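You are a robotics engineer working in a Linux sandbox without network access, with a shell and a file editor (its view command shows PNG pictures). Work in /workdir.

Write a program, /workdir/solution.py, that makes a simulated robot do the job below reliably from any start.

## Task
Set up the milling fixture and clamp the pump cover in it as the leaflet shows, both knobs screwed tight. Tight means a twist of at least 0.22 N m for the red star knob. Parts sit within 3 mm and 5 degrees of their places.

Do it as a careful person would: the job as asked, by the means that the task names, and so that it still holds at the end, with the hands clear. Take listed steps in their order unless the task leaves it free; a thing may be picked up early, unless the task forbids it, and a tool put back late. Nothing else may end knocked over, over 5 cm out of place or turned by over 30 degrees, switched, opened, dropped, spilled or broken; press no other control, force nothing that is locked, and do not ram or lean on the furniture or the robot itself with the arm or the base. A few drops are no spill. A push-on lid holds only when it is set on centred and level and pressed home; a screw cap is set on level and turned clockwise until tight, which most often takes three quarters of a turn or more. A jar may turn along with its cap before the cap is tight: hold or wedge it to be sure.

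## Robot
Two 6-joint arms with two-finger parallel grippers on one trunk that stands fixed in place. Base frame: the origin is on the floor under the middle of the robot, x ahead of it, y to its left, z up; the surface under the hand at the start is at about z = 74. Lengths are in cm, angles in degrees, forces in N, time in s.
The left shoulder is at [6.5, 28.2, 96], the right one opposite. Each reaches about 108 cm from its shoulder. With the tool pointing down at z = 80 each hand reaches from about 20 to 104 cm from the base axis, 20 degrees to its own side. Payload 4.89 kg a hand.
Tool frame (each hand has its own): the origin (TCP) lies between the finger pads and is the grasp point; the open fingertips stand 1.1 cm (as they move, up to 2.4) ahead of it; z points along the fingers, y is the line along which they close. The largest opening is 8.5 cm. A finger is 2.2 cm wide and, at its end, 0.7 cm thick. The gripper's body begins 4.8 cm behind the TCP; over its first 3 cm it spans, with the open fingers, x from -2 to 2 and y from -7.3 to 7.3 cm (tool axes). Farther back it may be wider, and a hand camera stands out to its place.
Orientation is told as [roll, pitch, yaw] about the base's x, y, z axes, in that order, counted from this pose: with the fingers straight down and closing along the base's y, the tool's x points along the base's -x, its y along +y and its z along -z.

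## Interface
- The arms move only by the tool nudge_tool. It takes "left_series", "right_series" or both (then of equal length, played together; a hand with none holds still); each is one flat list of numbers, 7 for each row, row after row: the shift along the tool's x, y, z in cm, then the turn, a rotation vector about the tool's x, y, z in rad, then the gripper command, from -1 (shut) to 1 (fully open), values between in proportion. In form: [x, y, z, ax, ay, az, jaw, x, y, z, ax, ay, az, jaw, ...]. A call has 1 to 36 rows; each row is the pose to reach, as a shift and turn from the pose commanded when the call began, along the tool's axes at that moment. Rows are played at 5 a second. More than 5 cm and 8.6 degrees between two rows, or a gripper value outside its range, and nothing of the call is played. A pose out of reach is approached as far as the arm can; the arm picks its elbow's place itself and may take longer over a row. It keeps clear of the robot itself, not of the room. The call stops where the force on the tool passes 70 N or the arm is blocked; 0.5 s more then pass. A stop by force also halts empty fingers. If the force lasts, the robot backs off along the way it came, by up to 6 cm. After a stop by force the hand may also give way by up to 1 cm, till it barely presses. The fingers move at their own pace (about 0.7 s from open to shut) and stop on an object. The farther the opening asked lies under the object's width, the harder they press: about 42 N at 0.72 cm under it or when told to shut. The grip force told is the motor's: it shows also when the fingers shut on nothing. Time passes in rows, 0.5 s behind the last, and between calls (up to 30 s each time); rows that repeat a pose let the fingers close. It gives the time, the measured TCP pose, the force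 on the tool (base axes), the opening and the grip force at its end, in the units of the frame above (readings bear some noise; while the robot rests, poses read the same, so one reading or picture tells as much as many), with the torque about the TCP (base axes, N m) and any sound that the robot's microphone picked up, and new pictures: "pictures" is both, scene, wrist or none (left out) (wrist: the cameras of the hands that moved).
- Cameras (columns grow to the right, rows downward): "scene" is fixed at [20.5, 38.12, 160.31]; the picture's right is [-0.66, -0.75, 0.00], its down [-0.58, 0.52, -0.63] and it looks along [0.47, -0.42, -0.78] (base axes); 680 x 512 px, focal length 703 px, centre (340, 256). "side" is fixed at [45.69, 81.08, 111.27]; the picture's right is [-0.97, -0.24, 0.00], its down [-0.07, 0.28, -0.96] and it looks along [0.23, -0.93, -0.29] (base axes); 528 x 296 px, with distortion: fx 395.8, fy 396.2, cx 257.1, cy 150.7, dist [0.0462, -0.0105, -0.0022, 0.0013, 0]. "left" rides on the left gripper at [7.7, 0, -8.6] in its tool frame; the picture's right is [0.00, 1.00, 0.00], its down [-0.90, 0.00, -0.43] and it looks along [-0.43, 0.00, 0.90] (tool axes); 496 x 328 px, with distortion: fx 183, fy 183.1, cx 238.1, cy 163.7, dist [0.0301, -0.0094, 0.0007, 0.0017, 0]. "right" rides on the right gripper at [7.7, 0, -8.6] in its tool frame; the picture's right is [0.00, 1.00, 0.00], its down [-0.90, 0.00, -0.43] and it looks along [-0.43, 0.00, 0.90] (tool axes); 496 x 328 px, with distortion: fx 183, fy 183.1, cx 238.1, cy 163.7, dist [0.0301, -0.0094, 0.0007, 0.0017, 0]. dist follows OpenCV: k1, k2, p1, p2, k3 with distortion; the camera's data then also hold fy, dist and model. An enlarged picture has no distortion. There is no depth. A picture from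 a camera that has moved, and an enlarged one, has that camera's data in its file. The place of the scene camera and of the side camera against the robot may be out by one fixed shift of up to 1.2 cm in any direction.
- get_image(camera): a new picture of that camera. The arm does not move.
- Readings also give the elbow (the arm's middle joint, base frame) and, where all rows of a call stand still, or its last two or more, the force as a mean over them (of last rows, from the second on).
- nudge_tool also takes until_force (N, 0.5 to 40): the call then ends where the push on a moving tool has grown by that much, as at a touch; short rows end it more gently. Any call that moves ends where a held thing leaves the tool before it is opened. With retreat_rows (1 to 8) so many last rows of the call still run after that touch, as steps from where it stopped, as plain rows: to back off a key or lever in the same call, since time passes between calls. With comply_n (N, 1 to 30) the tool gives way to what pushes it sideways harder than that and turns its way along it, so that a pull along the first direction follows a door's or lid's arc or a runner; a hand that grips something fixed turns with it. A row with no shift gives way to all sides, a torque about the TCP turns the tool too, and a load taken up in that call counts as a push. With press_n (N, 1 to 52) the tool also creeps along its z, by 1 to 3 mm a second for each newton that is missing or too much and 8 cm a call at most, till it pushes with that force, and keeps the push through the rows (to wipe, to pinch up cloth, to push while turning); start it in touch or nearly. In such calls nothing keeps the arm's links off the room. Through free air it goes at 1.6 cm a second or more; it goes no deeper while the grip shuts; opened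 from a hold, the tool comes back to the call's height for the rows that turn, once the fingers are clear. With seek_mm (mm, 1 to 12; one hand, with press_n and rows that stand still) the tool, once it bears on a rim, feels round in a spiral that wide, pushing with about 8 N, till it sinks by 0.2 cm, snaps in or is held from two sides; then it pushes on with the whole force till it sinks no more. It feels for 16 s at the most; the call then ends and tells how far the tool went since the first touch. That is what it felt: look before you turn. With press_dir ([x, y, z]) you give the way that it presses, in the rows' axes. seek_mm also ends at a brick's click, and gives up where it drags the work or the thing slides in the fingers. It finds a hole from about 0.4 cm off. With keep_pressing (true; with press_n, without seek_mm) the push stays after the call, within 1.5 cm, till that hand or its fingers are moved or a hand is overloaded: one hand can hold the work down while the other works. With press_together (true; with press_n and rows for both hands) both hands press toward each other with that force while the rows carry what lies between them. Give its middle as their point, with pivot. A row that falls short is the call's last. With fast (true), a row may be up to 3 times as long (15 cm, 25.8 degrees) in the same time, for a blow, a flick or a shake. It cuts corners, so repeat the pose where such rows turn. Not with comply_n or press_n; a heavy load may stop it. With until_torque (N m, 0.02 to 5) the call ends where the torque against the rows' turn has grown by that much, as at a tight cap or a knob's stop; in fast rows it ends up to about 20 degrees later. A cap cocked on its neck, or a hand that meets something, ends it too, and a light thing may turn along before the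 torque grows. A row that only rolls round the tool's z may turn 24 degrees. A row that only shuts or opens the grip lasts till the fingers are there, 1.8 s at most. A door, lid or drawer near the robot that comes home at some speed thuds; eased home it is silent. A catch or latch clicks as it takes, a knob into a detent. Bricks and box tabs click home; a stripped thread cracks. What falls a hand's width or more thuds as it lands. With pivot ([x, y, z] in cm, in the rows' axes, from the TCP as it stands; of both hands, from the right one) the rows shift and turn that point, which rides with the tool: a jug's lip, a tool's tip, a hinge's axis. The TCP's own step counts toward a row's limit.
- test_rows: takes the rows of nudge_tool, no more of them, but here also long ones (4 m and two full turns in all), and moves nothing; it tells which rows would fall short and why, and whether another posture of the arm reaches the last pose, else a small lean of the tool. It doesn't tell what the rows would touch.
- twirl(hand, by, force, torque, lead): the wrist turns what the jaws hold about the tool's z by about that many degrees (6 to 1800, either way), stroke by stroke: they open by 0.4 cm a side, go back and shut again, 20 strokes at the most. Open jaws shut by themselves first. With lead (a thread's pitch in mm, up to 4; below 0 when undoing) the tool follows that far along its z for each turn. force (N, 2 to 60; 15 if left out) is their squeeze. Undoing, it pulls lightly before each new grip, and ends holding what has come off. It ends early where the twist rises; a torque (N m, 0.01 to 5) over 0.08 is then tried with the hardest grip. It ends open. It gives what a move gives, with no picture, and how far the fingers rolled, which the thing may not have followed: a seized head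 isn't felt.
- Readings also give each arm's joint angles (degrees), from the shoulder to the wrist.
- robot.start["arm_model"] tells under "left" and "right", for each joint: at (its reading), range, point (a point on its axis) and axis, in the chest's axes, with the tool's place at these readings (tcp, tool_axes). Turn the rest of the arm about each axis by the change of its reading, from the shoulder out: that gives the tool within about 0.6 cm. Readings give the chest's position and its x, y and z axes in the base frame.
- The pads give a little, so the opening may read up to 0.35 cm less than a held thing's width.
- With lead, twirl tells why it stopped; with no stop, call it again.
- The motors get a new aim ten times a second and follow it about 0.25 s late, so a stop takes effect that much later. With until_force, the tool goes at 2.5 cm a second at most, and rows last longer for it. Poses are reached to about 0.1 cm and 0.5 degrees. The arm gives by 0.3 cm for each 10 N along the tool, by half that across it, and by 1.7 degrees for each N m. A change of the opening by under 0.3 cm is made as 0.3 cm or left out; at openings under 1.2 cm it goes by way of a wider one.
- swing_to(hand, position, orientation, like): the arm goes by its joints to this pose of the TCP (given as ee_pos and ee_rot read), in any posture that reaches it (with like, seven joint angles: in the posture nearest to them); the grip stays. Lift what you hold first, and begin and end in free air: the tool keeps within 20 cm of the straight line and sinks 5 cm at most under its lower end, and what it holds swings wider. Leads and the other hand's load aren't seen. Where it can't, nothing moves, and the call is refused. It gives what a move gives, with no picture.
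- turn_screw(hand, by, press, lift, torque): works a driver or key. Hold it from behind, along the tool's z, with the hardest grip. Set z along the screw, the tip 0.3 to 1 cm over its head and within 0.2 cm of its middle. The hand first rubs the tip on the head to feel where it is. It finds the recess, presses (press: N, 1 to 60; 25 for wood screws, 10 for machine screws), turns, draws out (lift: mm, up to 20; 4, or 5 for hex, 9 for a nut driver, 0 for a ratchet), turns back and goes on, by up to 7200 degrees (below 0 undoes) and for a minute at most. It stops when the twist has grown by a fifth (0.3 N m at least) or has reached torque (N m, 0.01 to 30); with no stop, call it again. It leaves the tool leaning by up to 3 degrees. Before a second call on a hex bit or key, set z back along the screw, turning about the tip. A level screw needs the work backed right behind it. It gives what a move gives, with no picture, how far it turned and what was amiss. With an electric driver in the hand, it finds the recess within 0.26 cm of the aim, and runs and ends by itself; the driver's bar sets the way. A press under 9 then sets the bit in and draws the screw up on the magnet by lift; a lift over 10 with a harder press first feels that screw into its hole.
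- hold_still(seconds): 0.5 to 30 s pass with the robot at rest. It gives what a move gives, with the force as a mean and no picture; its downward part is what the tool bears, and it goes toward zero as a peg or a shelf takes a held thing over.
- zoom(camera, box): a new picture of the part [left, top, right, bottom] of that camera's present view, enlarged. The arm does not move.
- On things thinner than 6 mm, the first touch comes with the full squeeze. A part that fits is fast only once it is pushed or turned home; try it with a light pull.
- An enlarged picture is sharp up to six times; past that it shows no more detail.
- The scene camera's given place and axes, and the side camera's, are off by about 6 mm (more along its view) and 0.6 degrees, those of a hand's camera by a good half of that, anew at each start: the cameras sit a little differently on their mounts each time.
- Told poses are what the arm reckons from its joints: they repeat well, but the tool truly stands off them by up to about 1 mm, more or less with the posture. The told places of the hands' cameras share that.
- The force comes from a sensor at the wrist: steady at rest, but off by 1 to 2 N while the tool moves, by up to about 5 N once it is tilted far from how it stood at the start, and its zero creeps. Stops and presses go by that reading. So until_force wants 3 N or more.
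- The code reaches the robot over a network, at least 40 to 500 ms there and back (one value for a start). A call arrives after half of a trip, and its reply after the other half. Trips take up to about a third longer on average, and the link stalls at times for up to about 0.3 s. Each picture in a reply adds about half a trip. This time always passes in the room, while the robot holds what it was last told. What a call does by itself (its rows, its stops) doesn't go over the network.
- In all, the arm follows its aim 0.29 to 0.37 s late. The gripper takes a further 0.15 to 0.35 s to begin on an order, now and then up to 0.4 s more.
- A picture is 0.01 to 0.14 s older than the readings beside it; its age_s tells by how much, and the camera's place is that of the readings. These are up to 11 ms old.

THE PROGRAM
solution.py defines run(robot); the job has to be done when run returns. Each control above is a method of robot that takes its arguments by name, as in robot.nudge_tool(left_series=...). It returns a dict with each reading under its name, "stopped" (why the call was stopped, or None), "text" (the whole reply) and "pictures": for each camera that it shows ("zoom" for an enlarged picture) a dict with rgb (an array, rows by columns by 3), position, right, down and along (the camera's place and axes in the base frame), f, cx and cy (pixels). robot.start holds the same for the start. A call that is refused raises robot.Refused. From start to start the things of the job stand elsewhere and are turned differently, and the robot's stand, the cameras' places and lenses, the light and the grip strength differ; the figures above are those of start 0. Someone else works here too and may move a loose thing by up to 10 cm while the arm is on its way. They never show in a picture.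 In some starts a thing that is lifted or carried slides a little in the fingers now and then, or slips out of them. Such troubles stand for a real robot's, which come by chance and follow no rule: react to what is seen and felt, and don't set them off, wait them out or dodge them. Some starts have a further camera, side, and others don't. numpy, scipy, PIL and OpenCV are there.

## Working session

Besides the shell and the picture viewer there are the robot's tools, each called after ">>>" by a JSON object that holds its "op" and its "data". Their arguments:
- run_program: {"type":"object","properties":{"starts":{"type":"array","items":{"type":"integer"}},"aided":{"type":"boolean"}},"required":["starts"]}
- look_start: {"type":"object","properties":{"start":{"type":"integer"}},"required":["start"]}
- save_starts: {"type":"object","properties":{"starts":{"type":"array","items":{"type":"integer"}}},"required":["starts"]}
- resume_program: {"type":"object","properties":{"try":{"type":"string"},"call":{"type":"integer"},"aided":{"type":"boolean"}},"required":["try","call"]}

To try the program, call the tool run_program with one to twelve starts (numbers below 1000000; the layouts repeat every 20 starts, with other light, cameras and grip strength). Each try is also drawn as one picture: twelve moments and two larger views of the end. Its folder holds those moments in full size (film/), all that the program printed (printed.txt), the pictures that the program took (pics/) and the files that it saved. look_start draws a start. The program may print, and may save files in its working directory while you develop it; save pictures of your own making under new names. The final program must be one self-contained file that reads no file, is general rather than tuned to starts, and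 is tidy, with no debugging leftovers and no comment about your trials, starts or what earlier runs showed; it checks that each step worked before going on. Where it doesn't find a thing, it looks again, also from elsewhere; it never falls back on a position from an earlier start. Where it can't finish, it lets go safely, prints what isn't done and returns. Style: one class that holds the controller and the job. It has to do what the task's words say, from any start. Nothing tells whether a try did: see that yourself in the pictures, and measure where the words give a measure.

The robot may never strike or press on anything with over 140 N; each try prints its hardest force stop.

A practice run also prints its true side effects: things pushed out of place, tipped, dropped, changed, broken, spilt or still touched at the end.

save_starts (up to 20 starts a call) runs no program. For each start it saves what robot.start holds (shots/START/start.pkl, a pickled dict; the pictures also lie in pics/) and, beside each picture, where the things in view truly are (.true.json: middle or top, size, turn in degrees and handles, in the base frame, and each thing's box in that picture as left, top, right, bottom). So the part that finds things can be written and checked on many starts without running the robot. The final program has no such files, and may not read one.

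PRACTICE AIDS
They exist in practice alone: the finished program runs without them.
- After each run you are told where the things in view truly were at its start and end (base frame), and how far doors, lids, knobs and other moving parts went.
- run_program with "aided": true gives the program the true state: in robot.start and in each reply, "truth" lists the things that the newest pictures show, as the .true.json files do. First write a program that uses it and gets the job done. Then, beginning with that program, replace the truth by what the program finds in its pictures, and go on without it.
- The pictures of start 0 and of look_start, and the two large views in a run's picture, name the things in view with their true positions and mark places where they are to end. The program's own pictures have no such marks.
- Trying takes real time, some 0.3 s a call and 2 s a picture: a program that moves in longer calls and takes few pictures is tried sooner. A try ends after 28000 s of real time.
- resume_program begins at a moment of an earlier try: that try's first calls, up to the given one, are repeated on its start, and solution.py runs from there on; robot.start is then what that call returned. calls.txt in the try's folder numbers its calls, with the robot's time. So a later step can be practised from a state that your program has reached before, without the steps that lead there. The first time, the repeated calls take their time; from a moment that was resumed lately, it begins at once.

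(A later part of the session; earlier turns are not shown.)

```bash
cd /workdir; cat src/c_fit.py src/d_find.py
```

```text
# ---------------------------------------------------------------- fitting a shape to a picture

def project(view, points, camera=None):
    local = apply(inverse(view.camera if camera is None else camera), points)
    return view.f * local[..., :2] / np.maximum(local[..., 2:], 0.5) + view.centre


def on_level(view, pixels, z):
    """Where the rays through the pixels meet the height z."""
    flat = (np.asarray(pixels, float) - view.centre) / view.f
    rays = flat @ view.camera[:3, :2].T + view.camera[:3, 2]
    return view.camera[:3, 3] + rays * (z - view.camera[2, 3]) / np.minimum(rays[..., 2:], -0.05)


def scale_at(view, point):
    """Pixels to a cm at this point."""
    return view.f / max(apply(inverse(view.camera), point)[2], 0.5)


def within(view, pixels, margin=0):
    return ((pixels >= margin) & (pixels <= np.array(view.image.shape[1::-1]) - 1 - margin)).all(-1)


def behind(planes, points, eye):
    """Which points the convex solid hides from the eye."""
    depth = points @ planes[:, :3].T + planes[:, 3] + 0.03
    slope = (eye - points) @ planes[:, :3].T
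    cut = -depth / np.where(np.abs(slope) < 1e-9, 1e-9, slope)
    enter = np.where(slope < -1e-9, cut, 0).max(1)
    return np.where(slope < -1e-9, 1, cut).min(1) > np.maximum(enter, 0)


def outline(view, kind, pose):
    """The visible pieces of the thing's edges: points in its frame, pixels, normals and lengths."""
    eye = apply(inverse(pose), view.camera[:3, 3])
    facing = (kind.faces @ (eye - kind.points)[:, :, None])[..., 0] > 0
    index = np.flatnonzero((facing[:, 0] != facing[:, 1]) | (facing[:, 0] & kind.crease))
    for k, planes in enumerate(kind.planes):
        index = index[(kind.owner[index] == k) | ~behind(planes, kind.points[index], eye)]
    points = apply(pose, kind.points[index])
    pixels = project(view, points)
    run = project(view, apply(pose, kind.points[index] + kind.runs[index])) - pixels
    seen = within(view, pixels, 2)
    for planes in view.blockers:
        seen &= ~behind(planes, points, view.camera[:3, 3])
    length = np.linalg.norm(run, axis=1)
    return SimpleNamespace(points=kind.points[index][seen], pixels=pixels[seen], length=length[seen],
                           normals=unit(run[seen])[:, ::-1] * (1, -1), share=length[seen].sum() / length.sum())


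def edge_offsets(view, line, reach):
    """How far across each piece of the outline the nearest clear edge lies (pixels), and how clear it is."""
    steps = np.arange(-math.ceil(2 * reach) - 6, math.ceil(2 * reach) + 7) / 2
    across = line.pixels[:, None] + steps[:, None] * line.normals[:, None]
    aside = line.normals[:, None, ::-1] * (1.2, -1.2)
    profile = sum(cv2.remap(view.image, (across + k * aside).astype(np.float32), None, cv2.INTER_LINEAR,
                            borderMode=cv2.BORDER_REPLICATE) for k in (-1, 0, 1)) / 3
    slope = np.linalg.norm(gaussian_filter1d(profile, 1.6, axis=1, order=1), axis=2) * 2
    before, here, after = slope[:, :-2], slope[:, 1:-1], slope[:, 2:]
    clear = here ** 2 / (here ** 2 + 0.012 ** 2) * ((here >= before) & (here > after) & (np.abs(steps[1:-1]) <= reach))
    best = np.argmax(clear * here ** 0.3 * np.exp(-(steps[1:-1] / reach) ** 2), axis=1)
    before, here, after, clear = (a[np.arange(len(best)), best] for a in (before, here, after, clear))
    fine = np.clip((after - before) / np.maximum(2 * here - before - after, 1e-9), -1, 1) / 4
    return steps[1:-1][best] + fine, clear


def refine(view, kind, pose, play, reach=0.4, axes=np.eye(3)):
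    """Pull the pose onto the picture's edges.

    play: how far it is likely to be off, along (cm) and about (degrees) the given axes.
    """
    play = np.r_[play[:3], np.radians(play[3:])]
    basis = np.kron(np.eye(2), axes) * play
    pivot = apply(pose, kind.centre)
    scale = scale_at(view, pivot)
    state = np.zeros(6)
    for span in np.geomspace(max(reach * scale, 2.5), 2.0, 7):
        now = twisted(pose, basis @ state, pivot)
        line = outline(view, kind, now)
        if len(line.points) < 12:
            break
        offset, clear = edge_offsets(view, line, span)
        moved = [project(view, apply(twisted(pose, basis @ (state + step), pivot), line.points))
                 for step in np.eye(6) * 0.01]
        jacobian = (((np.array(moved) - line.pixels) * line.normals).sum(2) / 0.01).T
        step = np.zeros(6)
        for _ in range(4):
            weight = clear * line.length / scale / (1 + ((offset - jacobian @ step) / (0.35 * span)) ** 2)
            weight = weight / (0.5 + 0.1 * span) ** 2
            step = np.linalg.solve(jacobian.T * weight @ jacobian + np.eye(6), jacobian.T * weight @ offset - state)
        state += step
    return twisted(pose, basis @ state, pivot)


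def support(view, kind, pose):
    """The share of the thing's outline that lies on edges of the picture."""
    line = outline(view, kind, pose)
    if len(line.points) < 12:
        return 0.0
    slack = 0.7 + 0.02 * scale_at(view, apply(pose, kind.centre))
    offset, clear = edge_offsets(view, line, 1.5 * slack)
    return float(np.average(clear * np.exp(-0.5 * (offset / slack) ** 2), weights=line.length))


# ---------------------------------------------------------------- finding things in a picture

def ramp(value, zero, one):
    return np.clip((value - zero) / (one - zero), 0, 1)


def hues(rgb):
    """Per pixel: red and blue against green, and the brightness, as logarithms."""
    level = np.log(cv2.GaussianBlur(rgb.astype(np.float32), (0, 0), 0.8) + 4)
    return np.dstack([level[..., 0] - level[..., 1], level[..., 2] - level[..., 1], level.max(2)])


def table_hue(rgb, known=(-0.29, -0.15, 4.6)):
    hue = hues(rgb)
    green = (np.abs(hue - known) < (0.12, 0.14, 0.9)).all(2)
    return np.median(hue[green], axis=0) if green.mean() > 0.08 else np.array(known)


def colour_maps(rgb, table):
    """Per pixel, from 0 to 1, how much it looks like each colour of the parts, and like the table."""
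    a, b, light = np.moveaxis((hues(rgb) - table).astype(np.float32), 2, 0)
    red = ramp(a + 0.4 * b, 0.5, 0.75)
    yellow = ramp(b - 0.5 * a, -0.15, -0.4) * (1 - red)
    blue = ramp(b - a, 0.35, 0.65) * ramp(light, -0.9, -0.6)
    plain = 1 - np.maximum.reduce([red, yellow, blue])
    neutral, dark = ramp(a, 0.05, 0.19), ramp(light, -0.6, -0.9)
    return {"red": red, "yellow": yellow, "blue": blue, "green": plain * (1 - neutral) * (1 - dark),
            "grey": plain * neutral * ramp(light, -0.6, -0.3),
            "black": plain * np.maximum(neutral * ramp(light, 0.25, -0.05), dark)}


def paint(view, solids):
    """The pixels that the convex solids (corners in the base frame) cover."""
    canvas = np.zeros(view.image.shape[:2], np.uint8)
    for corners in solids:
        pixels = np.round(project(view, corners) * 8).astype(np.int32)
        cv2.fillConvexPoly(canvas, cv2.convexHull(pixels), 1, shift=3)
    return canvas > 0


def silhouette(view, kind, pose):
    return paint(view, [apply(pose, corners) for corners in kind.solids])


def grown(mask, pixels):
    size = 2 * int(round(abs(pixels))) + 1
    brush = cv2.getStructuringElement(cv2.MORPH_ELLIPSE, (size, size))
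    return (cv2.dilate if pixels > 0 else cv2.erode)(mask.astype(np.uint8), brush) > 0


def edge_field(image):
    """Per pixel, the direction of an edge as a vector at twice its angle; its length is near 1 on a clear edge."""
    soft = cv2.GaussianBlur(image, (0, 0), 0.7)
    dx, dy = cv2.Sobel(soft, -1, 1, 0, scale=1 / 8), cv2.Sobel(soft, -1, 0, 1, scale=1 / 8)
    xx, yy, xy = (dx * dx).sum(2), (dy * dy).sum(2), (dx * dy).sum(2)
    return np.dstack([xx - yy, 2 * xy]) / (xx + yy + 0.025 ** 2)[..., None]


def close_up(view, kind, point, radius):
    """The part of the view round a point, at a size that suits the thing, with the signs of it per pixel."""
    density = float(np.clip(26 / kind.radius, 5, 10))
    zoom = density / scale_at(view, point)
    half = int((1.2 * kind.radius + radius + 0.6) * density)
    warp = np.c_[np.eye(2) * zoom, half - zoom * project(view, point)]

    def cut(layer, border):
        layer = cv2.GaussianBlur(layer, (0, 0), 0.4 / zoom) if zoom < 0.7 else layer
        return cv2.warpAffine(layer, warp, (2 * half + 1, 2 * half + 1), borderMode=border)

    image = cut(view.image, cv2.BORDER_REPLICATE)
    edges = edge_field(image) * cut((~view.fingers).astype(np.float32), cv2.BORDER_CONSTANT)[..., None]
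    colour = cut((view.colours[kind.colour] - 0.5) * view.open[kind.colour], cv2.BORDER_CONSTANT)
    return SimpleNamespace(image=image, camera=view.camera, f=view.f * zoom, centre=view.centre * zoom + warp[:, 2],
                           blockers=[], signs=np.dstack([edges, colour]).astype(np.float32), density=density)


def colour_template(small, kind, pose):
    inside = silhouette(small, kind, pose)
    around = grown(inside, 0.5 * small.density) & ~inside
    return inside / max(inside.sum(), 1) - around / max(around.sum(), 1)


def slide(small, kind, pose, radius):
    """Slide the thing over its level, by up to the radius, to where it suits best: (how well, the pose)."""
    line = outline(small, kind, pose)
    template = np.zeros_like(small.signs)
    x, y = np.round(line.pixels).astype(int).T
    nx, ny = line.normals.T
    np.add.at(template[..., :2], (y, x), np.c_[nx * nx - ny * ny, 2 * nx * ny] * line.length[:, None])
    template /= max(line.length.sum(), 1)
    template[..., 2] = colour_template(small, kind, pose)
    room = int(radius * small.density) + 1
    _, best, _, place = cv2.minMaxLoc(cv2.matchTemplate(small.signs, template[room:-room, room:-room], cv2.TM_CCORR))
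    middle = apply(pose, kind.centre)
    return best, shift(*(on_level(small, project(small, middle) + place - room, middle[2]) - middle)) @ pose


def quality(view, kind, pose):
    """From 0 to 1, how well the thing in this pose agrees with the picture's edges and colours."""
    small = close_up(view, kind, apply(pose, kind.centre), 0)
    contrast = float((colour_template(small, kind, pose) * small.signs[..., 2]).sum())
    return 0.7 * support(view, kind, pose) + 0.3 * contrast


def resting(kind, rest, yaw, x, y, level):
    """The pose of a thing that lies on the level with its middle over (x, y)."""
    pose = turn("z", yaw) @ rest @ shift(*-kind.centre)
    return shift(x, y, level - apply(pose, kind.corners)[:, 2].min()) @ pose


FLAT = (0.5, 0.5, 0.05, 0.1, 0.1, 8)
LOOSE = (0.6, 0.6, 0.6, 10, 10, 10)


def sighting(view, kind, pose):
    return SimpleNamespace(kind=kind, pose=pose, quality=quality(view, kind, pose), middle=apply(pose, kind.centre))


def best_of(sightings):
    """The sighting that suits best; an upright one wins a near tie."""
    return max(sightings, key=lambda seen: seen.quality + 0.04 * (seen.pose[2, 2] > 0.999))


def recognise(view, kind, pixel, level, radius):
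    """The best sighting of a thing that rests on the level, near this pixel."""
    small = close_up(view, kind, on_level(view, pixel, level + 1), radius)
    found = []
    for rest in kind.rests:
        span = kind.period if abs(rest[2, 2]) > 0.99 else 360
        height = apply(resting(kind, rest, 0, 0, 0, level), kind.centre)[2]
        x, y, _ = on_level(view, pixel, height)
        trials = [slide(small, kind, resting(kind, rest, yaw, x, y, level), radius)
                  for yaw in np.arange(0, max(span, 1), min(15, 28 / kind.radius))]
        trials.sort(key=lambda trial: -trial[0])
        other_ways = [t for t in trials if abs(wrap(yaw_of(t[1] @ inverse(trials[0][1])))) > 90]
        for _, pose in trials[:1] + other_ways[:1]:
            found.append(sighting(view, kind, refine(view, kind, pose, FLAT, 0.3)))
        if best_of(found).quality > 0.8:
            break
    return best_of(found)


def plate_in(view, guess, radius):
    """A sighting of the plate that goes by this picture alone: first by the bushes, then by all its lines."""
    small = close_up(view, BUSH_ROW, guess[:3, 3], radius)
    ray = view.camera[:3, 3] - guess[:3, 3]
    trials = [slide(small, BUSH_ROW, shift(*ray * nearer) @ guess, radius) for nearer in np.arange(-0.09, 0.1, 0.015)]
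    pose = refine(view, BUSH_ROW, max(trials, key=lambda trial: trial[0])[1], (0.3, 0.3, 0.3, 0.3, 0.3, 2), 0.4)
    return sighting(view, PLATE, refine(view, PLATE, pose, (0.2, 0.2, 0.2, 0.5, 0.5, 0.5), 0.15))


def stripe_in(view, z):
    """The plate's pose as far as its red stripe tells it, or None."""
    red = (view.colours["red"] > 0.3) & ~view.fingers
    count, labels = cv2.connectedComponents(grown(red, 1).astype(np.uint8))
    for label in range(1, count):
        points = on_level(view, np.argwhere((labels == label) & red)[:, ::-1], z)[:, :2]
        middle, size, angle = cv2.minAreaRect(points.astype(np.float32))
        if 23 < max(size) < 32 and min(size) < 2:
            angle += 90 * (size[0] < size[1])
            ways = [plate_in(view, shift(*middle, z) @ turn("z", angle + flip) @ shift(*-STRIPE.mean(0)), 2)
                    for flip in (0, 180)]
            pose = max(ways, key=lambda seen: seen.quality).pose
            if support(view, PLATE, pose) > 0.6:
                return shift(*on_level(view, project(view, pose[:3, 3]), z)) @ turn("z", yaw_of(pose))
    return None


def fit_camera(views, plate):
    """The camera's error on its mount and the plate's pose that best explain the views, and the misfit (pixels)."""
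    matches = []
    for view, pose in views:
        line = outline(view, PLATE, pose)
        offset, clear = edge_offsets(view, line, 2.5)
        matches.append((view, line, line.pixels + offset[:, None] * line.normals, clear))

    def solution(x):
        return twisted(np.eye(4), x[:6]), twisted(plate, x[6:] * (1, 1, 1, 0, 0, 1), plate[:3, 3])

    def misfit(x):
        error, pose = solution(x)
        return np.concatenate([
            ((project(view, apply(pose, line.points), view.camera @ error) - found) * line.normals).sum(1) * clear
            for view, line, found, clear in matches] + [x[9:11]])

    result = least_squares(misfit, np.zeros(12), loss="soft_l1", f_scale=0.5, x_scale="jac")
    return *solution(result.x), float(np.median(np.abs(result.fun)))


def patches(mask, least):
    """The connected patches of a mask that have at least so many pixels, the largest first."""
    count, labels, stats, _ = cv2.connectedComponentsWithStats(mask.astype(np.uint8), connectivity=4)
    areas = stats[:, cv2.CC_STAT_AREA]
    return [labels == label for label in sorted(range(1, count), key=lambda k: -areas[k]) if areas[label] >= least]
```

```bash
cd /workdir; cat src/e_room.py
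```

```text
# ---------------------------------------------------------------- the hand and the room round it

HANDS = {"left": 1, "right": -1}
DOWN = np.diag([-1.0, 1.0, -1.0, 1.0])
HAND_BOXES = np.array([(-2, 2, -7.3, 7.3, -9.9, -4.3), (-5.3, 3.8, -3.8, 3.8, -20, -8.2),
                       (3.8, 8.7, -1.4, 1.4, -11.6, -8.2), (8.7, 9.7, -1.4, 1.4, -11.6, -9.2)])
MAP_CORNER, MAP_CELL, MAP_SIZE = np.array([10.0, -85.0]), 0.2, (600, 850)
GAPS = (0.15, 0.4, 0.8, 1.5)
STEEPEST = 55


def tool_pose(position, angles):
    """The tool's pose from its position and its roll, pitch and yaw."""
    return frame(Rotation.from_euler("xyz", angles, degrees=True).as_matrix(), position) @ DOWN


def bearing(hand, position):
    """The direction from the shoulder to this place; the wrist's range lies evenly about it."""
    return math.degrees(math.atan2(position[1] - 28.2 * HANDS[hand], position[0] - 6.5))


def tool_angles(hand, tool):
    """Roll, pitch and yaw, with the yaw in the wrist's range."""
    roll, pitch, yaw = Rotation.from_matrix((tool @ DOWN)[:3, :3]).as_euler("xyz", degrees=True)
    middle = bearing(hand, tool[:3, 3])
    return np.array([roll, pitch, middle + wrap(yaw - middle)])


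def wrist_turn(hand, tool):
    return abs(tool_angles(hand, tool)[2] - bearing(hand, tool[:3, 3]))


def lean_of(tool):
    return 180 - tilt_of(tool)


def line_of(hand, start, goal, stride):
    """Poses from the start to the goal, a row apart."""
    a, b = (np.r_[pose[:3, 3], tool_angles(hand, pose)] for pose in (start, goal))
    count = math.ceil(max(np.linalg.norm((b - a)[:3]) / stride, np.abs(b - a)[3:].sum() / 8, 1))
    return [tool_pose(between[:3], between[3:]) for between in np.linspace(a, b, count + 1)[1:]]


def fingertip(opening):
    """How far the fingertips stand ahead of the TCP."""
    return float(np.interp(opening, (0, 1.8, 2.4, 3.5, 5, 6, 8.5), (2.38, 2.42, 2.38, 2.28, 2.05, 1.87, 1.08)))


def finger_boxes(opening):
    """Rows of (x0, x1, y0, y1, z0, z1) in the tool's frame: tip, finger and knuckle, of each side."""
    y, z = opening / 2, fingertip(opening)
    side = np.array([(-1.1, 1.1, y, y + 0.7, z - 0.65, z), (-1.1, 1.1, y, y + 1.35, z - 4.2, z - 0.65),
                     (-1.45, 1.45, y + 0.1, y + 3.4, -4.8, z - 4.0)])
    return np.r_[side, side[:, [0, 1, 3, 2, 4, 5]] * (1, 1, -1, -1, 1, 1)]


def box_points(box, spacing):
    """Points all over the faces of a box."""
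    bounds = np.reshape(box, (3, 2))
    grid = np.meshgrid(*[np.linspace(a, b, math.ceil((b - a) / spacing) + 1) for a, b in bounds])
    points = np.stack(grid, -1).reshape(-1, 3)
    return points[(points[:, :, None] == bounds).any((1, 2))]


@functools.lru_cache(maxsize=None)
def gripper_points(opening):
    return np.concatenate([box_points(box, 0.55) for box in finger_boxes(opening)]
                          + [box_points(box, 1.0) for box in HAND_BOXES])


def arm_points(hand, tool, opening):
    """Points on the gripper and the wrist; all but the fingers' are lowered, for a margin."""
    local = gripper_points(round(opening, 1))
    gripper = apply(tool, local) - np.outer(local[:, 2] < -2.5, (0, 0, 0.5))
    wrist = apply(tool, (0, 0, -24.2))
    across = turn("z", bearing(hand, wrist))[:3, 1]
    inner = wrist + 10 * unit(np.cross(across, tool[:3, 2]))
    middles = np.array([wrist, inner, inner + 6 * HANDS[hand] * across, inner + 13 * HANDS[hand] * across])
    return np.r_[gripper, (middles[:, None] + np.r_[circle(6, -3, count=24), circle(3, -6, count=12)]).reshape(-1, 3)]


def cells(points):
    index = np.round((points[..., :2] - MAP_CORNER) / MAP_CELL).astype(int)
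    return np.clip(index[..., 0], 0, MAP_SIZE[0] - 1), np.clip(index[..., 1], 0, MAP_SIZE[1] - 1)


def height_map(ground, things):
    """The ground with each (kind, pose) on it; a solid counts up to its top all over its footprint."""
    heights = ground.copy()
    solids = [apply(pose, corners) for kind, pose in things for corners in kind.solids]
    for corners in sorted(solids, key=lambda c: c[:, 2].max()):
        footprint = cv2.convexHull(np.stack(cells(corners)[::-1], 1).astype(np.int32))
        cv2.fillConvexPoly(heights, footprint, float(corners[:, 2].max()))
    return np.maximum(heights, ground)


def widened(heights, gap):
    size = 2 * math.ceil(gap / MAP_CELL) + 1
    return cv2.dilate(heights, cv2.getStructuringElement(cv2.MORPH_ELLIPSE, (size, size)))


def clearance(room, points):
    """The widest of GAPS that the points keep sideways from all that reaches their height, or 0."""
    index = cells(points)
    return max((gap for gap in GAPS if (points[:, 2] - room[gap][index]).min() > 0.06), default=0)


def hold_on(kind, spin, lean, inset, aside=0.0, along=0.0):
    """A part's pose in the tool's frame. The fingers close square to its z, leaning about that line."""
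    x, z = kind.grip
    return inverse(shift(x + along, 0, z) @ turn("z", spin) @ turn("y", lean) @ DOWN
                   @ shift(-aside, 0, inset - fingertip(kind.width)))


def level_spin(kind, pose):
    """For a round thing, the spin at which the fingers close along a level line."""
    return 0 if kind.period else math.degrees(math.atan2(pose[2, 1], pose[2, 0]))


def straight_holds(kind, pose):
    """(hold, cost) for the grips in which a part can go straight onto the fixture."""
    spins = {0: range(0, 360, 15), 72: range(18, 378, 36), 360: (0, 180)}[kind.period]
    places = (0, 1.2, -1.2, 2.2) if kind.period == 360 else (0,)
    for spin, along, less, lean in itertools.product(spins, places, (0, 0.2), (0, 12, -12)):
        if kind.inset - less > 0.2 and (lean == 0 or kind.grip[1] > 1):
            hold = hold_on(kind, spin + level_spin(kind, pose), lean, kind.inset - less - abs(lean) / 50, 0, along)
            yield hold, 0.2 * abs(along) + 2 * less + abs(lean) / 20


def turning_holds(kind, pose):
    """(hold, cost) for the grips in which a fallen part can be moved or turned."""
    spins = {0: range(0, 360, 30), 72: range(0, 360, 18), 360: (0, 180)}[kind.period]
    for spin, lean in itertools.product(spins, range(-180, 180, 5)):
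        tool = pose @ turn("z", spin + level_spin(kind, pose)) @ turn("y", lean) @ DOWN
        if lean_of(tool) < STEEPEST + 1 and abs(tool[2, 1]) < 0.25:
            for inset, aside in itertools.product((0.3, 0.55, 0.8), (0, 0.6, -0.6)):
                hold = hold_on(kind, spin + level_spin(kind, pose), lean, inset, aside)
                yield hold, 0.6 * (0.8 - inset) + 0.2 * abs(aside) + 3 * abs(tool[2, 1])


def laid_down(kind, hold, tilt):
    """The tool's pose that sets a held part down at the origin with this tilt, or None if the hand is in the way."""
    lean = math.degrees(math.atan2(hold[0, 2], -hold[2, 2]))
    pitch = min((wrap(lean - tilt), wrap(lean + tilt)), key=abs)
    if abs(pitch) > STEEPEST + 3:
        return None
    tool = tool_pose(0, (0, pitch, 0))
    tool = shift(*-apply(tool @ hold, kind.centre)[:2], -apply(tool @ hold, kind.corners)[:, 2].min()) @ tool
    local = gripper_points(kind.width)
    sunk = 0.12 - (apply(tool, local)[:, 2] - 0.8 * (local[:, 2] < -2.5)).min()
    may_fall = 1.2 if kind.height < 2 else 0.6 if tilt == 90 else 0
    return shift(0, 0, max(sunk, 0)) @ tool if sunk <= may_fall else None
```

```bash
cd /workdir; sed -n 1,420p src/f_job.py
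```

```text
# ---------------------------------------------------------------- the controller and the job

class FixtureJob:
    """Works through the leaflet with one hand at a time. A try that goes wrong raises RuntimeError."""

    TRIES = 12
    TIGHT = 0.42
    PITCH = 0.125

    def __init__(self, robot):
        self.robot, self.state = robot, robot.start
        pictures = robot.start["pictures"]
        self.lens = {hand: pictures[hand] for hand in HANDS}
        self.hue = {hand: table_hue(pictures[hand]["rgb"]) for hand in HANDS}
        self.mount = {hand: inverse(self.tool(hand)) @ self.told_camera(pictures[hand]) for hand in HANDS}
        self.mount_error = {hand: np.eye(4) for hand in HANDS}
        self.aim = {hand: self.tool(hand) for hand in HANDS}
        self.readings = {hand: 1 for hand in HANDS}
        self.opening = {hand: 8.5 for hand in HANDS}
        self.hand = "left"
        self.held = None
        self.table = 74.0
        self.plates = {}
        self.green = np.zeros(MAP_SIZE, bool)
        self.ground = np.full(MAP_SIZE, self.table, np.float32)
        self.loose, self.fitted = [], []

    # ------------------------------------------------------------ moving

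    @property
    def plate(self):
        """The plate's pose as the working arm reckons it."""
        return self.plates.get(self.hand, next(iter(self.plates.values())))

    def reading(self, name):
        return np.array(self.state[f"{self.hand}_{name}"], float)

    def tool(self, hand=None):
        hand = hand or self.hand
        return tool_pose(self.state[f"{hand}_ee_pos"], self.state[f"{hand}_ee_rot"])

    def series(self, poses):
        """The poses as rows for the working hand."""
        rows, before = [], np.zeros(3)
        for pose in poses:
            change = inverse(self.aim[self.hand]) @ pose
            vector = Rotation.from_matrix(change[:3, :3]).as_rotvec()
            before = min(vector, vector - 2 * np.pi * unit(vector), key=lambda v: np.linalg.norm(v - before))
            rows += [*change[:3, 3], *before, self.opening[self.hand] / 4.25 - 1]
        return {f"{self.hand}_series": [float(value) for value in rows]}

    def play(self, poses, settle=2, **stops):
        """Go through the poses; tells whether one of the stops ended the move."""
        poses = [*poses, *[poses[-1]] * settle]
        for first in range(0, len(poses), 36):
            rows = poses[first:first + 36]
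            self.state = self.robot.nudge_tool(**self.series(rows), **stops)
            stopped = self.state["stopped"]
            miss = self.follow_aim(rows[-1], bool(stopped) or "press_n" in stops)
            if self.held and self.reading("gripper_width") < self.held.width - 0.6:
                raise RuntimeError(f"the {self.held.name} slipped out of the fingers")
            if not stops and (stopped or miss > 1.5):
                raise RuntimeError(f"the {self.hand} arm did not get through: {stopped}")
            if stopped:
                return True
        return False

    def follow_aim(self, goal, touched):
        """Keep track of the commanded pose, which rows count from; tells how far the tool is from the goal."""
        hand, reached = self.hand, self.tool()
        offset = np.r_[reached[:3, 3] - goal[:3, 3], Rotation.from_matrix((reached @ inverse(goal))[:3, :3]).as_rotvec()]
        if touched or np.linalg.norm(offset[:3]) > 0.15 or np.linalg.norm(offset[3:]) > 0.015:
            self.aim[hand], self.readings[hand] = reached, 0 if touched else 1
        elif np.abs(goal - self.aim[hand]).max() > 0.3:
            self.readings[hand] = min(self.readings[hand] + 1, 6)
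            self.aim[hand] = twisted(goal, offset / self.readings[hand], goal[:3, 3])
        else:
            self.aim[hand] = goal
        return np.linalg.norm(offset[:3])

    def move(self, goal, stride=4.0, **more):
        return self.play(line_of(self.hand, self.aim[self.hand], goal, stride), **more)

    def rise(self, by, stride=2.0, **more):
        return self.move(shift(0, 0, by) @ self.aim[self.hand], stride, **more)

    def fingers(self, opening):
        self.opening[self.hand] = opening
        self.play([self.aim[self.hand]], settle=1)

    def route(self, goal, room, hold=None):
        """A way to the goal: straight up, across with the hand and its load clear of everything, and down."""
        start = self.aim[self.hand]
        opening = self.held.width if self.held else self.opening[self.hand]
        across = [start, *line_of(self.hand, start, goal, 2.0 if self.held else 3.0)]
        levels = []
        for pose in across:
            points = arm_points(self.hand, pose, opening)
            if hold is not None:
                points = np.r_[points, apply(pose @ hold, self.held.points)]
            below = np.maximum(room[GAPS[-1]][cells(points)], self.table + 4)
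            levels.append(pose[2, 3] + max((below + 1.3 - points[:, 2]).max(), 0))
        levels = maximum_filter1d(levels, 5)
        levels = np.minimum(np.maximum.accumulate(levels), np.maximum.accumulate(levels[::-1])[::-1])
        corners = [shift(0, 0, level - pose[2, 3]) @ pose for level, pose in zip(levels, across)]
        corners = [start, corners[0], *corners, corners[-1], goal]
        return [pose for a, b in zip(corners, corners[1:]) for pose in line_of(self.hand, a, b, 3.6)]

    def reaches(self, *goals):
        poses = [self.aim[self.hand]]
        for goal in goals:
            way = line_of(self.hand, poses[-1], goal, 10)
            poses += way[::-1][::6][::-1]
        return "fall short" not in self.robot.test_rows(**self.series(poses[1:]))["text"]

    def travel(self, goal, hold=None):
        self.play(self.route(goal, self.room(), hold))

    def park(self):
        self.opening[self.hand] = 8.5
        self.travel(tool_pose((min(self.plate[0, 3] - 12, 50), 46 * HANDS[self.hand], self.table + 30), (0, 0, 0)))

    def use(self, hand):
        if hand != self.hand:
            self.park()
            self.hand = hand

    # ------------------------------------------------------------ seeing

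    @staticmethod
    def told_camera(picture):
        return frame(np.stack([picture["right"], picture["down"], picture["along"]], 1), picture["position"])

    def fixed_things(self):
        if not self.plates:
            return []
        return [(FIXTURE, self.plate), *[(done.kind, self.plate @ done.seat) for done in self.fitted]]

    def room(self, without=None):
        """Height maps of all that is known, each widened by one of GAPS."""
        things = self.fixed_things() + [(seen.kind, seen.pose) for seen in self.loose if seen is not without]
        heights = height_map(self.ground, things)
        return {gap: widened(heights, gap) for gap in GAPS}

    def look(self, point=None, span=None):
        """A view from the working hand: all of it, or so many cm from top to bottom round a point."""
        hand, lens = self.hand, self.lens[self.hand]
        size = np.array(lens["rgb"].shape[1::-1])
        box = (0, 0, *size)
        if point is not None:
            local = apply(inverse(self.tool() @ self.mount[hand] @ self.mount_error[hand]), point)
            half = size / 2 * np.clip(span * lens["f"] / local[2] / size[1], 1 / 5, 1)
            middle = np.clip(lens["f"] * local[:2] / local[2] + (lens["cx"], lens["cy"]), half, size - half)
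            box = (*middle - half, *middle + half)
        return self.view_of(self.robot.zoom(camera=hand, box=[int(round(edge)) for edge in box])["pictures"]["zoom"])

    def view_of(self, picture):
        hand, rgb, told = self.hand, picture["rgb"], self.told_camera(picture)
        self.hue[hand] = table_hue(rgb, self.hue[hand])
        view = SimpleNamespace(image=np.sqrt(rgb.astype(np.float32) / 255 + 0.02), f=picture["f"],
                               centre=np.array([picture["cx"], picture["cy"]]), camera=told @ self.mount_error[hand],
                               tool=told @ inverse(self.mount[hand]), colours=colour_maps(rgb, self.hue[hand]))
        boxes = [*finger_boxes(float(self.reading("gripper_width"))), HAND_BOXES[0]]
        gripper = [apply(view.tool, block(*box).reshape(-1, 3)) for box in boxes]
        view.fingers = grown(paint(view, gripper), view.f / (100 if hand in self.plates else 25))
        blocks = [apply(pose, corners) for kind, pose in self.fixed_things() if kind.period == 360
                  for corners in kind.solids[:4]]
        view.blockers = [ConvexHull(corners).equations for corners in gripper[:6] + blocks]
        view.open = {colour: ~view.fingers for colour in view.colours}
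        view.backdrop = np.zeros_like(view.fingers)
        if self.plates:
            self.rule_out_fixture(view)
        return view

    def rule_out_fixture(self, view):
        """Mark where the fixture and its fitted parts show colours that are no sign of a loose part."""
        margin = 0.3 * scale_at(view, self.plate[:3, 3])
        view.backdrop = grown(silhouette(view, FIXTURE, self.plate), margin)
        view.open["grey"] &= ~view.backdrop
        view.open["black"] &= ~view.backdrop | grown(silhouette(view, PLATE, self.plate), -margin)
        view.open["red"] &= ~grown(paint(view, [apply(self.plate, STRIPE)]), margin)
        for kind, pose in self.fixed_things()[1:]:
            covered = grown(silhouette(view, kind, pose), margin)
            view.backdrop |= covered
            for colour in {kind.colour, "grey", "black", *["yellow"] * (kind in (KNOB, COVER)), *["blue"] * (kind is COVER)}:
                view.open[colour] &= ~covered

    @staticmethod
    def rule_out(view, seen):
        covered = grown(silhouette(view, seen.kind, seen.pose), 0.3 * scale_at(view, seen.middle))
        view.backdrop |= covered
        for colour in ("grey",) if seen.kind is STAND else view.open:
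            view.open[colour] &= ~covered

    def levels_at(self, view, pixel):
        """The heights of the surfaces that a thing seen at this pixel may rest on."""
        stands = [(seen.kind, seen.pose) for seen in self.loose if seen.kind is STAND]
        heights = height_map(np.full(MAP_SIZE, self.table, np.float32), self.fixed_things() + stands)
        below = [float(heights[cells(on_level(view, pixel, z))]) for z in self.table + np.arange(1, 10, 0.5)]
        return sorted({level for z, level in zip(self.table + np.arange(1, 10, 0.5), below) if 0 < z - level < 1.6})

    def identify(self, view, patch, colour):
        """What a patch of this colour is: a sighting, or None."""
        pixel = np.argwhere(patch).mean(0)[::-1]
        area = patch.sum() / scale_at(view, on_level(view, pixel, self.table + 2)) ** 2
        kinds = [kind for kind in KINDS if kind.colour == colour and kind.area[0] < area < kind.area[1]]
        found = []
        for kind in kinds:
            for level in [self.table] if kind is STAND else self.levels_at(view, pixel):
                seen = recognise(view, kind, pixel, level, 1.2 + 0.25 * math.sqrt(area))
                if 0.35 < seen.quality < 0.7:
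                    seen = self.leaning(view, seen)
                if outline(view, kind, seen.pose).share > 0.6:
                    found.append(seen)
            if found and best_of(found).quality > 0.8:
                break
        return best_of(found) if found else None

    @staticmethod
    def leaning(view, seen):
        """The same thing with its tilt and height set free, if that suits clearly better."""
        pose = refine(view, seen.kind, refine(view, seen.kind, seen.pose, LOOSE, 0.5), LOOSE, 0.2)
        free = sighting(view, seen.kind, pose)
        return free if free.quality > seen.quality + 0.06 else seen

    def scan(self, view):
        """Bring the list of loose things up to date with what the view shows."""
        known, doubtful = [], []
        for seen in self.loose:
            if outline(view, seen.kind, seen.pose).share < 0.85:
                known.append(seen)
                continue
            again = sighting(view, seen.kind, refine(view, seen.kind, seen.pose, FLAT))
            if again.quality > 0.68 and seen.kind is not LUMP:
                known.append(again)
            elif view.colours["green"][silhouette(view, seen.kind, seen.pose)].mean() < 0.8:
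                doubtful.append(seen)
        for seen in known:
            if seen.kind is not LUMP:
                self.rule_out(view, seen)
        self.loose = known
        new = self.new_things(view)
        stale = [seen for seen in known if seen.kind is LUMP] + doubtful
        self.loose = [seen for seen in self.loose if seen.kind is not LUMP]
        for seen in sorted(stale + new, key=lambda seen: -seen.quality):
            if all(np.linalg.norm(seen.middle - other.middle) > 2.2 for other in self.loose):
                self.loose.append(seen)

    def new_things(self, view):
        """Add the things that explain the view's coloured patches to the list; returns the patches left, as lumps."""
        scale = scale_at(view, on_level(view, np.array(view.fingers.shape[::-1]) / 2, self.table))
        border = grown(view.fingers, 2)
        border[[0, -1]] = border[:, [0, -1]] = True
        smooth = np.linalg.norm(edge_field(view.image), axis=2) < 0.5
        lumps = []
        for colour, cut in (("grey", True), ("red", True), ("blue", True), ("yellow", True), ("black", True),
                            ("grey", smooth)):
            mask = (view.colours[colour] > 0.5) & cut
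            while True:
                solid = grown(grown(mask & view.open[colour], -0.15 * scale), 0.15 * scale)
                patch = next(iter(patches(solid, 0.7 * scale ** 2)), None)
                if patch is None:
                    break
                around = grown(patch, 0.6 * scale) & ~grown(patch, 0.2 * scale)
                on_table = ((view.colours["green"] > 0.5) | view.backdrop)[around].mean() > 0.3
                seen = self.identify(view, patch, colour) if on_table and not border[patch].any() else None
                if seen and seen.quality > 0.58:
                    self.loose.append(seen)
                    self.rule_out(view, seen)
                    if silhouette(view, seen.kind, seen.pose)[patch].mean() > 0.1:
                        continue
                elif seen and seen.kind.radius < 5 and not view.backdrop[around].any():
                    pose = shift(*seen.middle[:2], self.table)
                    lumps.append(SimpleNamespace(kind=LUMP, pose=pose, quality=0, middle=apply(pose, LUMP.centre)))
                mask &= ~patch
        return lumps

    def note_table(self, view):
        """Mark the cells in which the view shows bare table."""
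        grid = np.stack(np.meshgrid(*map(np.arange, MAP_SIZE), indexing="ij"), -1)[::5, ::5] * MAP_CELL + MAP_CORNER
        pixels = project(view, np.dstack([grid, np.full(grid.shape[:2], self.table)])).astype(np.float32)
        bare = cv2.remap(view.colours["green"] * ~view.fingers, pixels, None, cv2.INTER_LINEAR) > 0.7
        self.green |= np.kron(bare, np.ones((5, 5), bool))

    def map_ground(self):
        """Take all that covers a wide stretch of table behind the fixture for a slope like the leaflet's."""
        covered = grown(grown(~self.green[::5, ::5], -5), 5)
        covered[:int(self.plate[0, 3] + 10 - MAP_CORNER[0])] = False
        rise = np.zeros(covered.shape, np.float32)
        for row in range(1, len(rise)):
            rise[row] = covered[row] * np.minimum(maximum_filter1d(rise[row - 1], 3) + 1.5, 28)
        self.ground = self.table + np.kron(rise, np.ones((5, 5), np.float32))

    # ------------------------------------------------------------ getting to know the room

    def find_fixture(self):
        """Find the plate from high up, then each camera's error and each arm's reckoning of the plate."""
        height, plate, overviews = self.table + 34, None, []
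        for self.hand in HANDS:
            self.rise(max(height - self.tool()[2, 3], 0), settle=0)
        for x in (58, 46, 70):
            for self.hand, side in HANDS.items():
                self.move(tool_pose((x, 26 * side, height), (0, 0, 0)))
            for self.hand in HANDS:
                overviews.append(self.look())
                plate = stripe_in(overviews[-1], self.table + PLATE_HEIGHT) if plate is None else plate
            if plate is not None:
                break
        else:
            raise RuntimeError("the fixture is not in sight")
        for self.hand, side in HANDS.items():
            self.move(tool_pose((min(plate[0, 3] - 12, 50), 46 * side, self.table + 30), (0, 0, 0)), settle=0)
        for self.hand in HANDS:
            plate = self.calibrate(plate)
            self.table = plate[2, 3] - PLATE_HEIGHT
            self.ground[:] = self.table
            self.park()
        for view in overviews:
            self.note_table(view)

    def calibrate(self, plate):
        """Look at the plate from several sides, for the camera's error and the plate's pose."""
        views = []
        for x, y, z, yaw, pitch in ((0, -3, 14, 90, 0), (-8, 0, 12, 180, 0), (7, 0, 12, 180, 0), (0, 0, 14, 90, 22),
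                                    (8, 0, 12, 0, 0), (-7, 0, 12, 0, 0), (0, -6, 13, 90, -20)):
            self.move(plate @ tool_pose((x, y, z), (0, pitch, yaw)))
            view = self.look(apply(plate, (x / 2, 0, 0)), 20)
            seen = plate_in(view, plate, 3)
            if support(view, PLATE, seen.pose) > 0.8:
                views.append((view, seen.pose))
        if len(views) < 4:
            raise RuntimeError(f"the {self.hand} camera does not show the plate clearly")
        self.mount_error[self.hand], self.plates[self.hand], misfit = fit_camera(views, plate)
        if misfit > 0.8:
            raise RuntimeError(f"the {self.hand} camera's views of the plate do not agree")
        return self.plate

    def survey(self, yaw=0, height=30):
        """Look over the whole table, each hand on its side."""
        for hand in sorted(HANDS, key=lambda hand: hand != self.hand):
            self.use(hand)
            self.opening[hand] = 8.5
            for x, y in ((-14, 42), (12, 38), (14, 13), (-14, 13)):
                spot = np.array([self.plate[0, 3] + x, y * HANDS[hand], self.table])
                self.travel(tool_pose(spot + (0, 0, height), (0, 0, yaw * HANDS[hand])))
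                view = self.look(spot, 1.3 * height)
                self.note_table(view)
                self.scan(view)
        self.map_ground()

    def look_over(self, point):
        """Hover over a point, with the hand of its side, and scan its surroundings."""
        self.use("left" if point[1] > 0 else "right")
        self.opening[self.hand] = 8.5
        spot = np.array([point[0], point[1], self.table])
        above = tool_pose(spot + (0, 0, 19), (0, 0, 0))
        while not self.reaches(above) and np.linalg.norm(above[:2, 3] - spot[:2]) < 15:
            above = shift(*turn("z", bearing(self.hand, spot))[:3, 0] * -4) @ above
        self.travel(above)
        self.scan(self.look(spot, 27))

    # ------------------------------------------------------------ finding a part

    def sightings(self, kind):
        return [seen for seen in self.loose if seen.kind is kind]

    def search(self, kind, wanted, near):
        """Look about, ever more widely, till so many parts of this kind are known."""
        def lumps():
            for lump in sorted(self.sightings(LUMP), key=lambda lump: np.linalg.norm(lump.middle - near))[:4]:
                yield functools.partial(self.look_over, lump.middle)

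        for look in itertools.chain([lambda: self.look_over(near)], lumps(), [self.survey], lumps(),
                                    [lambda: self.survey(70, 24), lambda: self.survey(-70, 24)]):
            if len(self.sightings(kind)) >= wanted:
                return
            look()

    def inspect(self, seen):
        """A close look at a loose thing from where the hand is; returns its new sighting, or None."""
        self.loose = [other for other in self.loose if other is not seen]
        view = self.look(seen.middle, 2 * seen.kind.radius + 4)
        for other in self.loose:
            self.rule_out(view, other)
        pixel = project(view, seen.middle)
        found = [sighting(view, seen.kind, refine(view, seen.kind, seen.pose, FLAT))]
        found += [recognise(view, seen.kind, pixel, level, 1.5) for level in self.levels_at(view, pixel)]
        best = self.leaning(view, best_of(found))
        if best.quality < 0.55:
            return None
        self.loose.append(best)
        return best

    def locate(self, todo):
        """Find the part to take next for this step, and leave the hand over it."""
        kind, seat = todo.kind, (self.plate @ todo.seat)[:3, 3]
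        wanted = sum(later.kind is kind for later in LEAFLET[len(self.fitted):])

        def order(seen):
            on_fixture = (np.abs(apply(inverse(self.plate), seen.middle)[:2]) < (17, 9)).all()
            return np.linalg.norm(seen.middle - seat) - 100 * on_fixture - 60 * min(seen.quality, 0.7)

        self.search(kind, wanted, self.last_seen)
        if not self.sightings(kind):
            raise RuntimeError(f"no {kind.name} is in sight")
        self.last_seen = min(self.sightings(kind), key=order).middle
        self.look_over(self.last_seen)
        near = [seen for seen in self.sightings(kind) if np.linalg.norm(seen.middle - self.last_seen) < 6]
        seen = self.inspect(min(near, key=order)) if near else None
        if seen is None:
            raise RuntimeError(f"the {kind.name} is no longer where it was")
        return seen

    # ------------------------------------------------------------ taking a part

    def grips(self, seen, room):
        """The grips that are clear of the room, best first, with the tilt to set the part down at, if any."""
        kind, tilt, found = seen.kind, tilt_of(seen.pose), []
        choices = [(hold, cost, None) for hold, cost in straight_holds(kind, seen.pose)] if tilt < 35 else []
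        for hold, cost in turning_holds(kind, seen.pose) if tilt > 10 else ():
```

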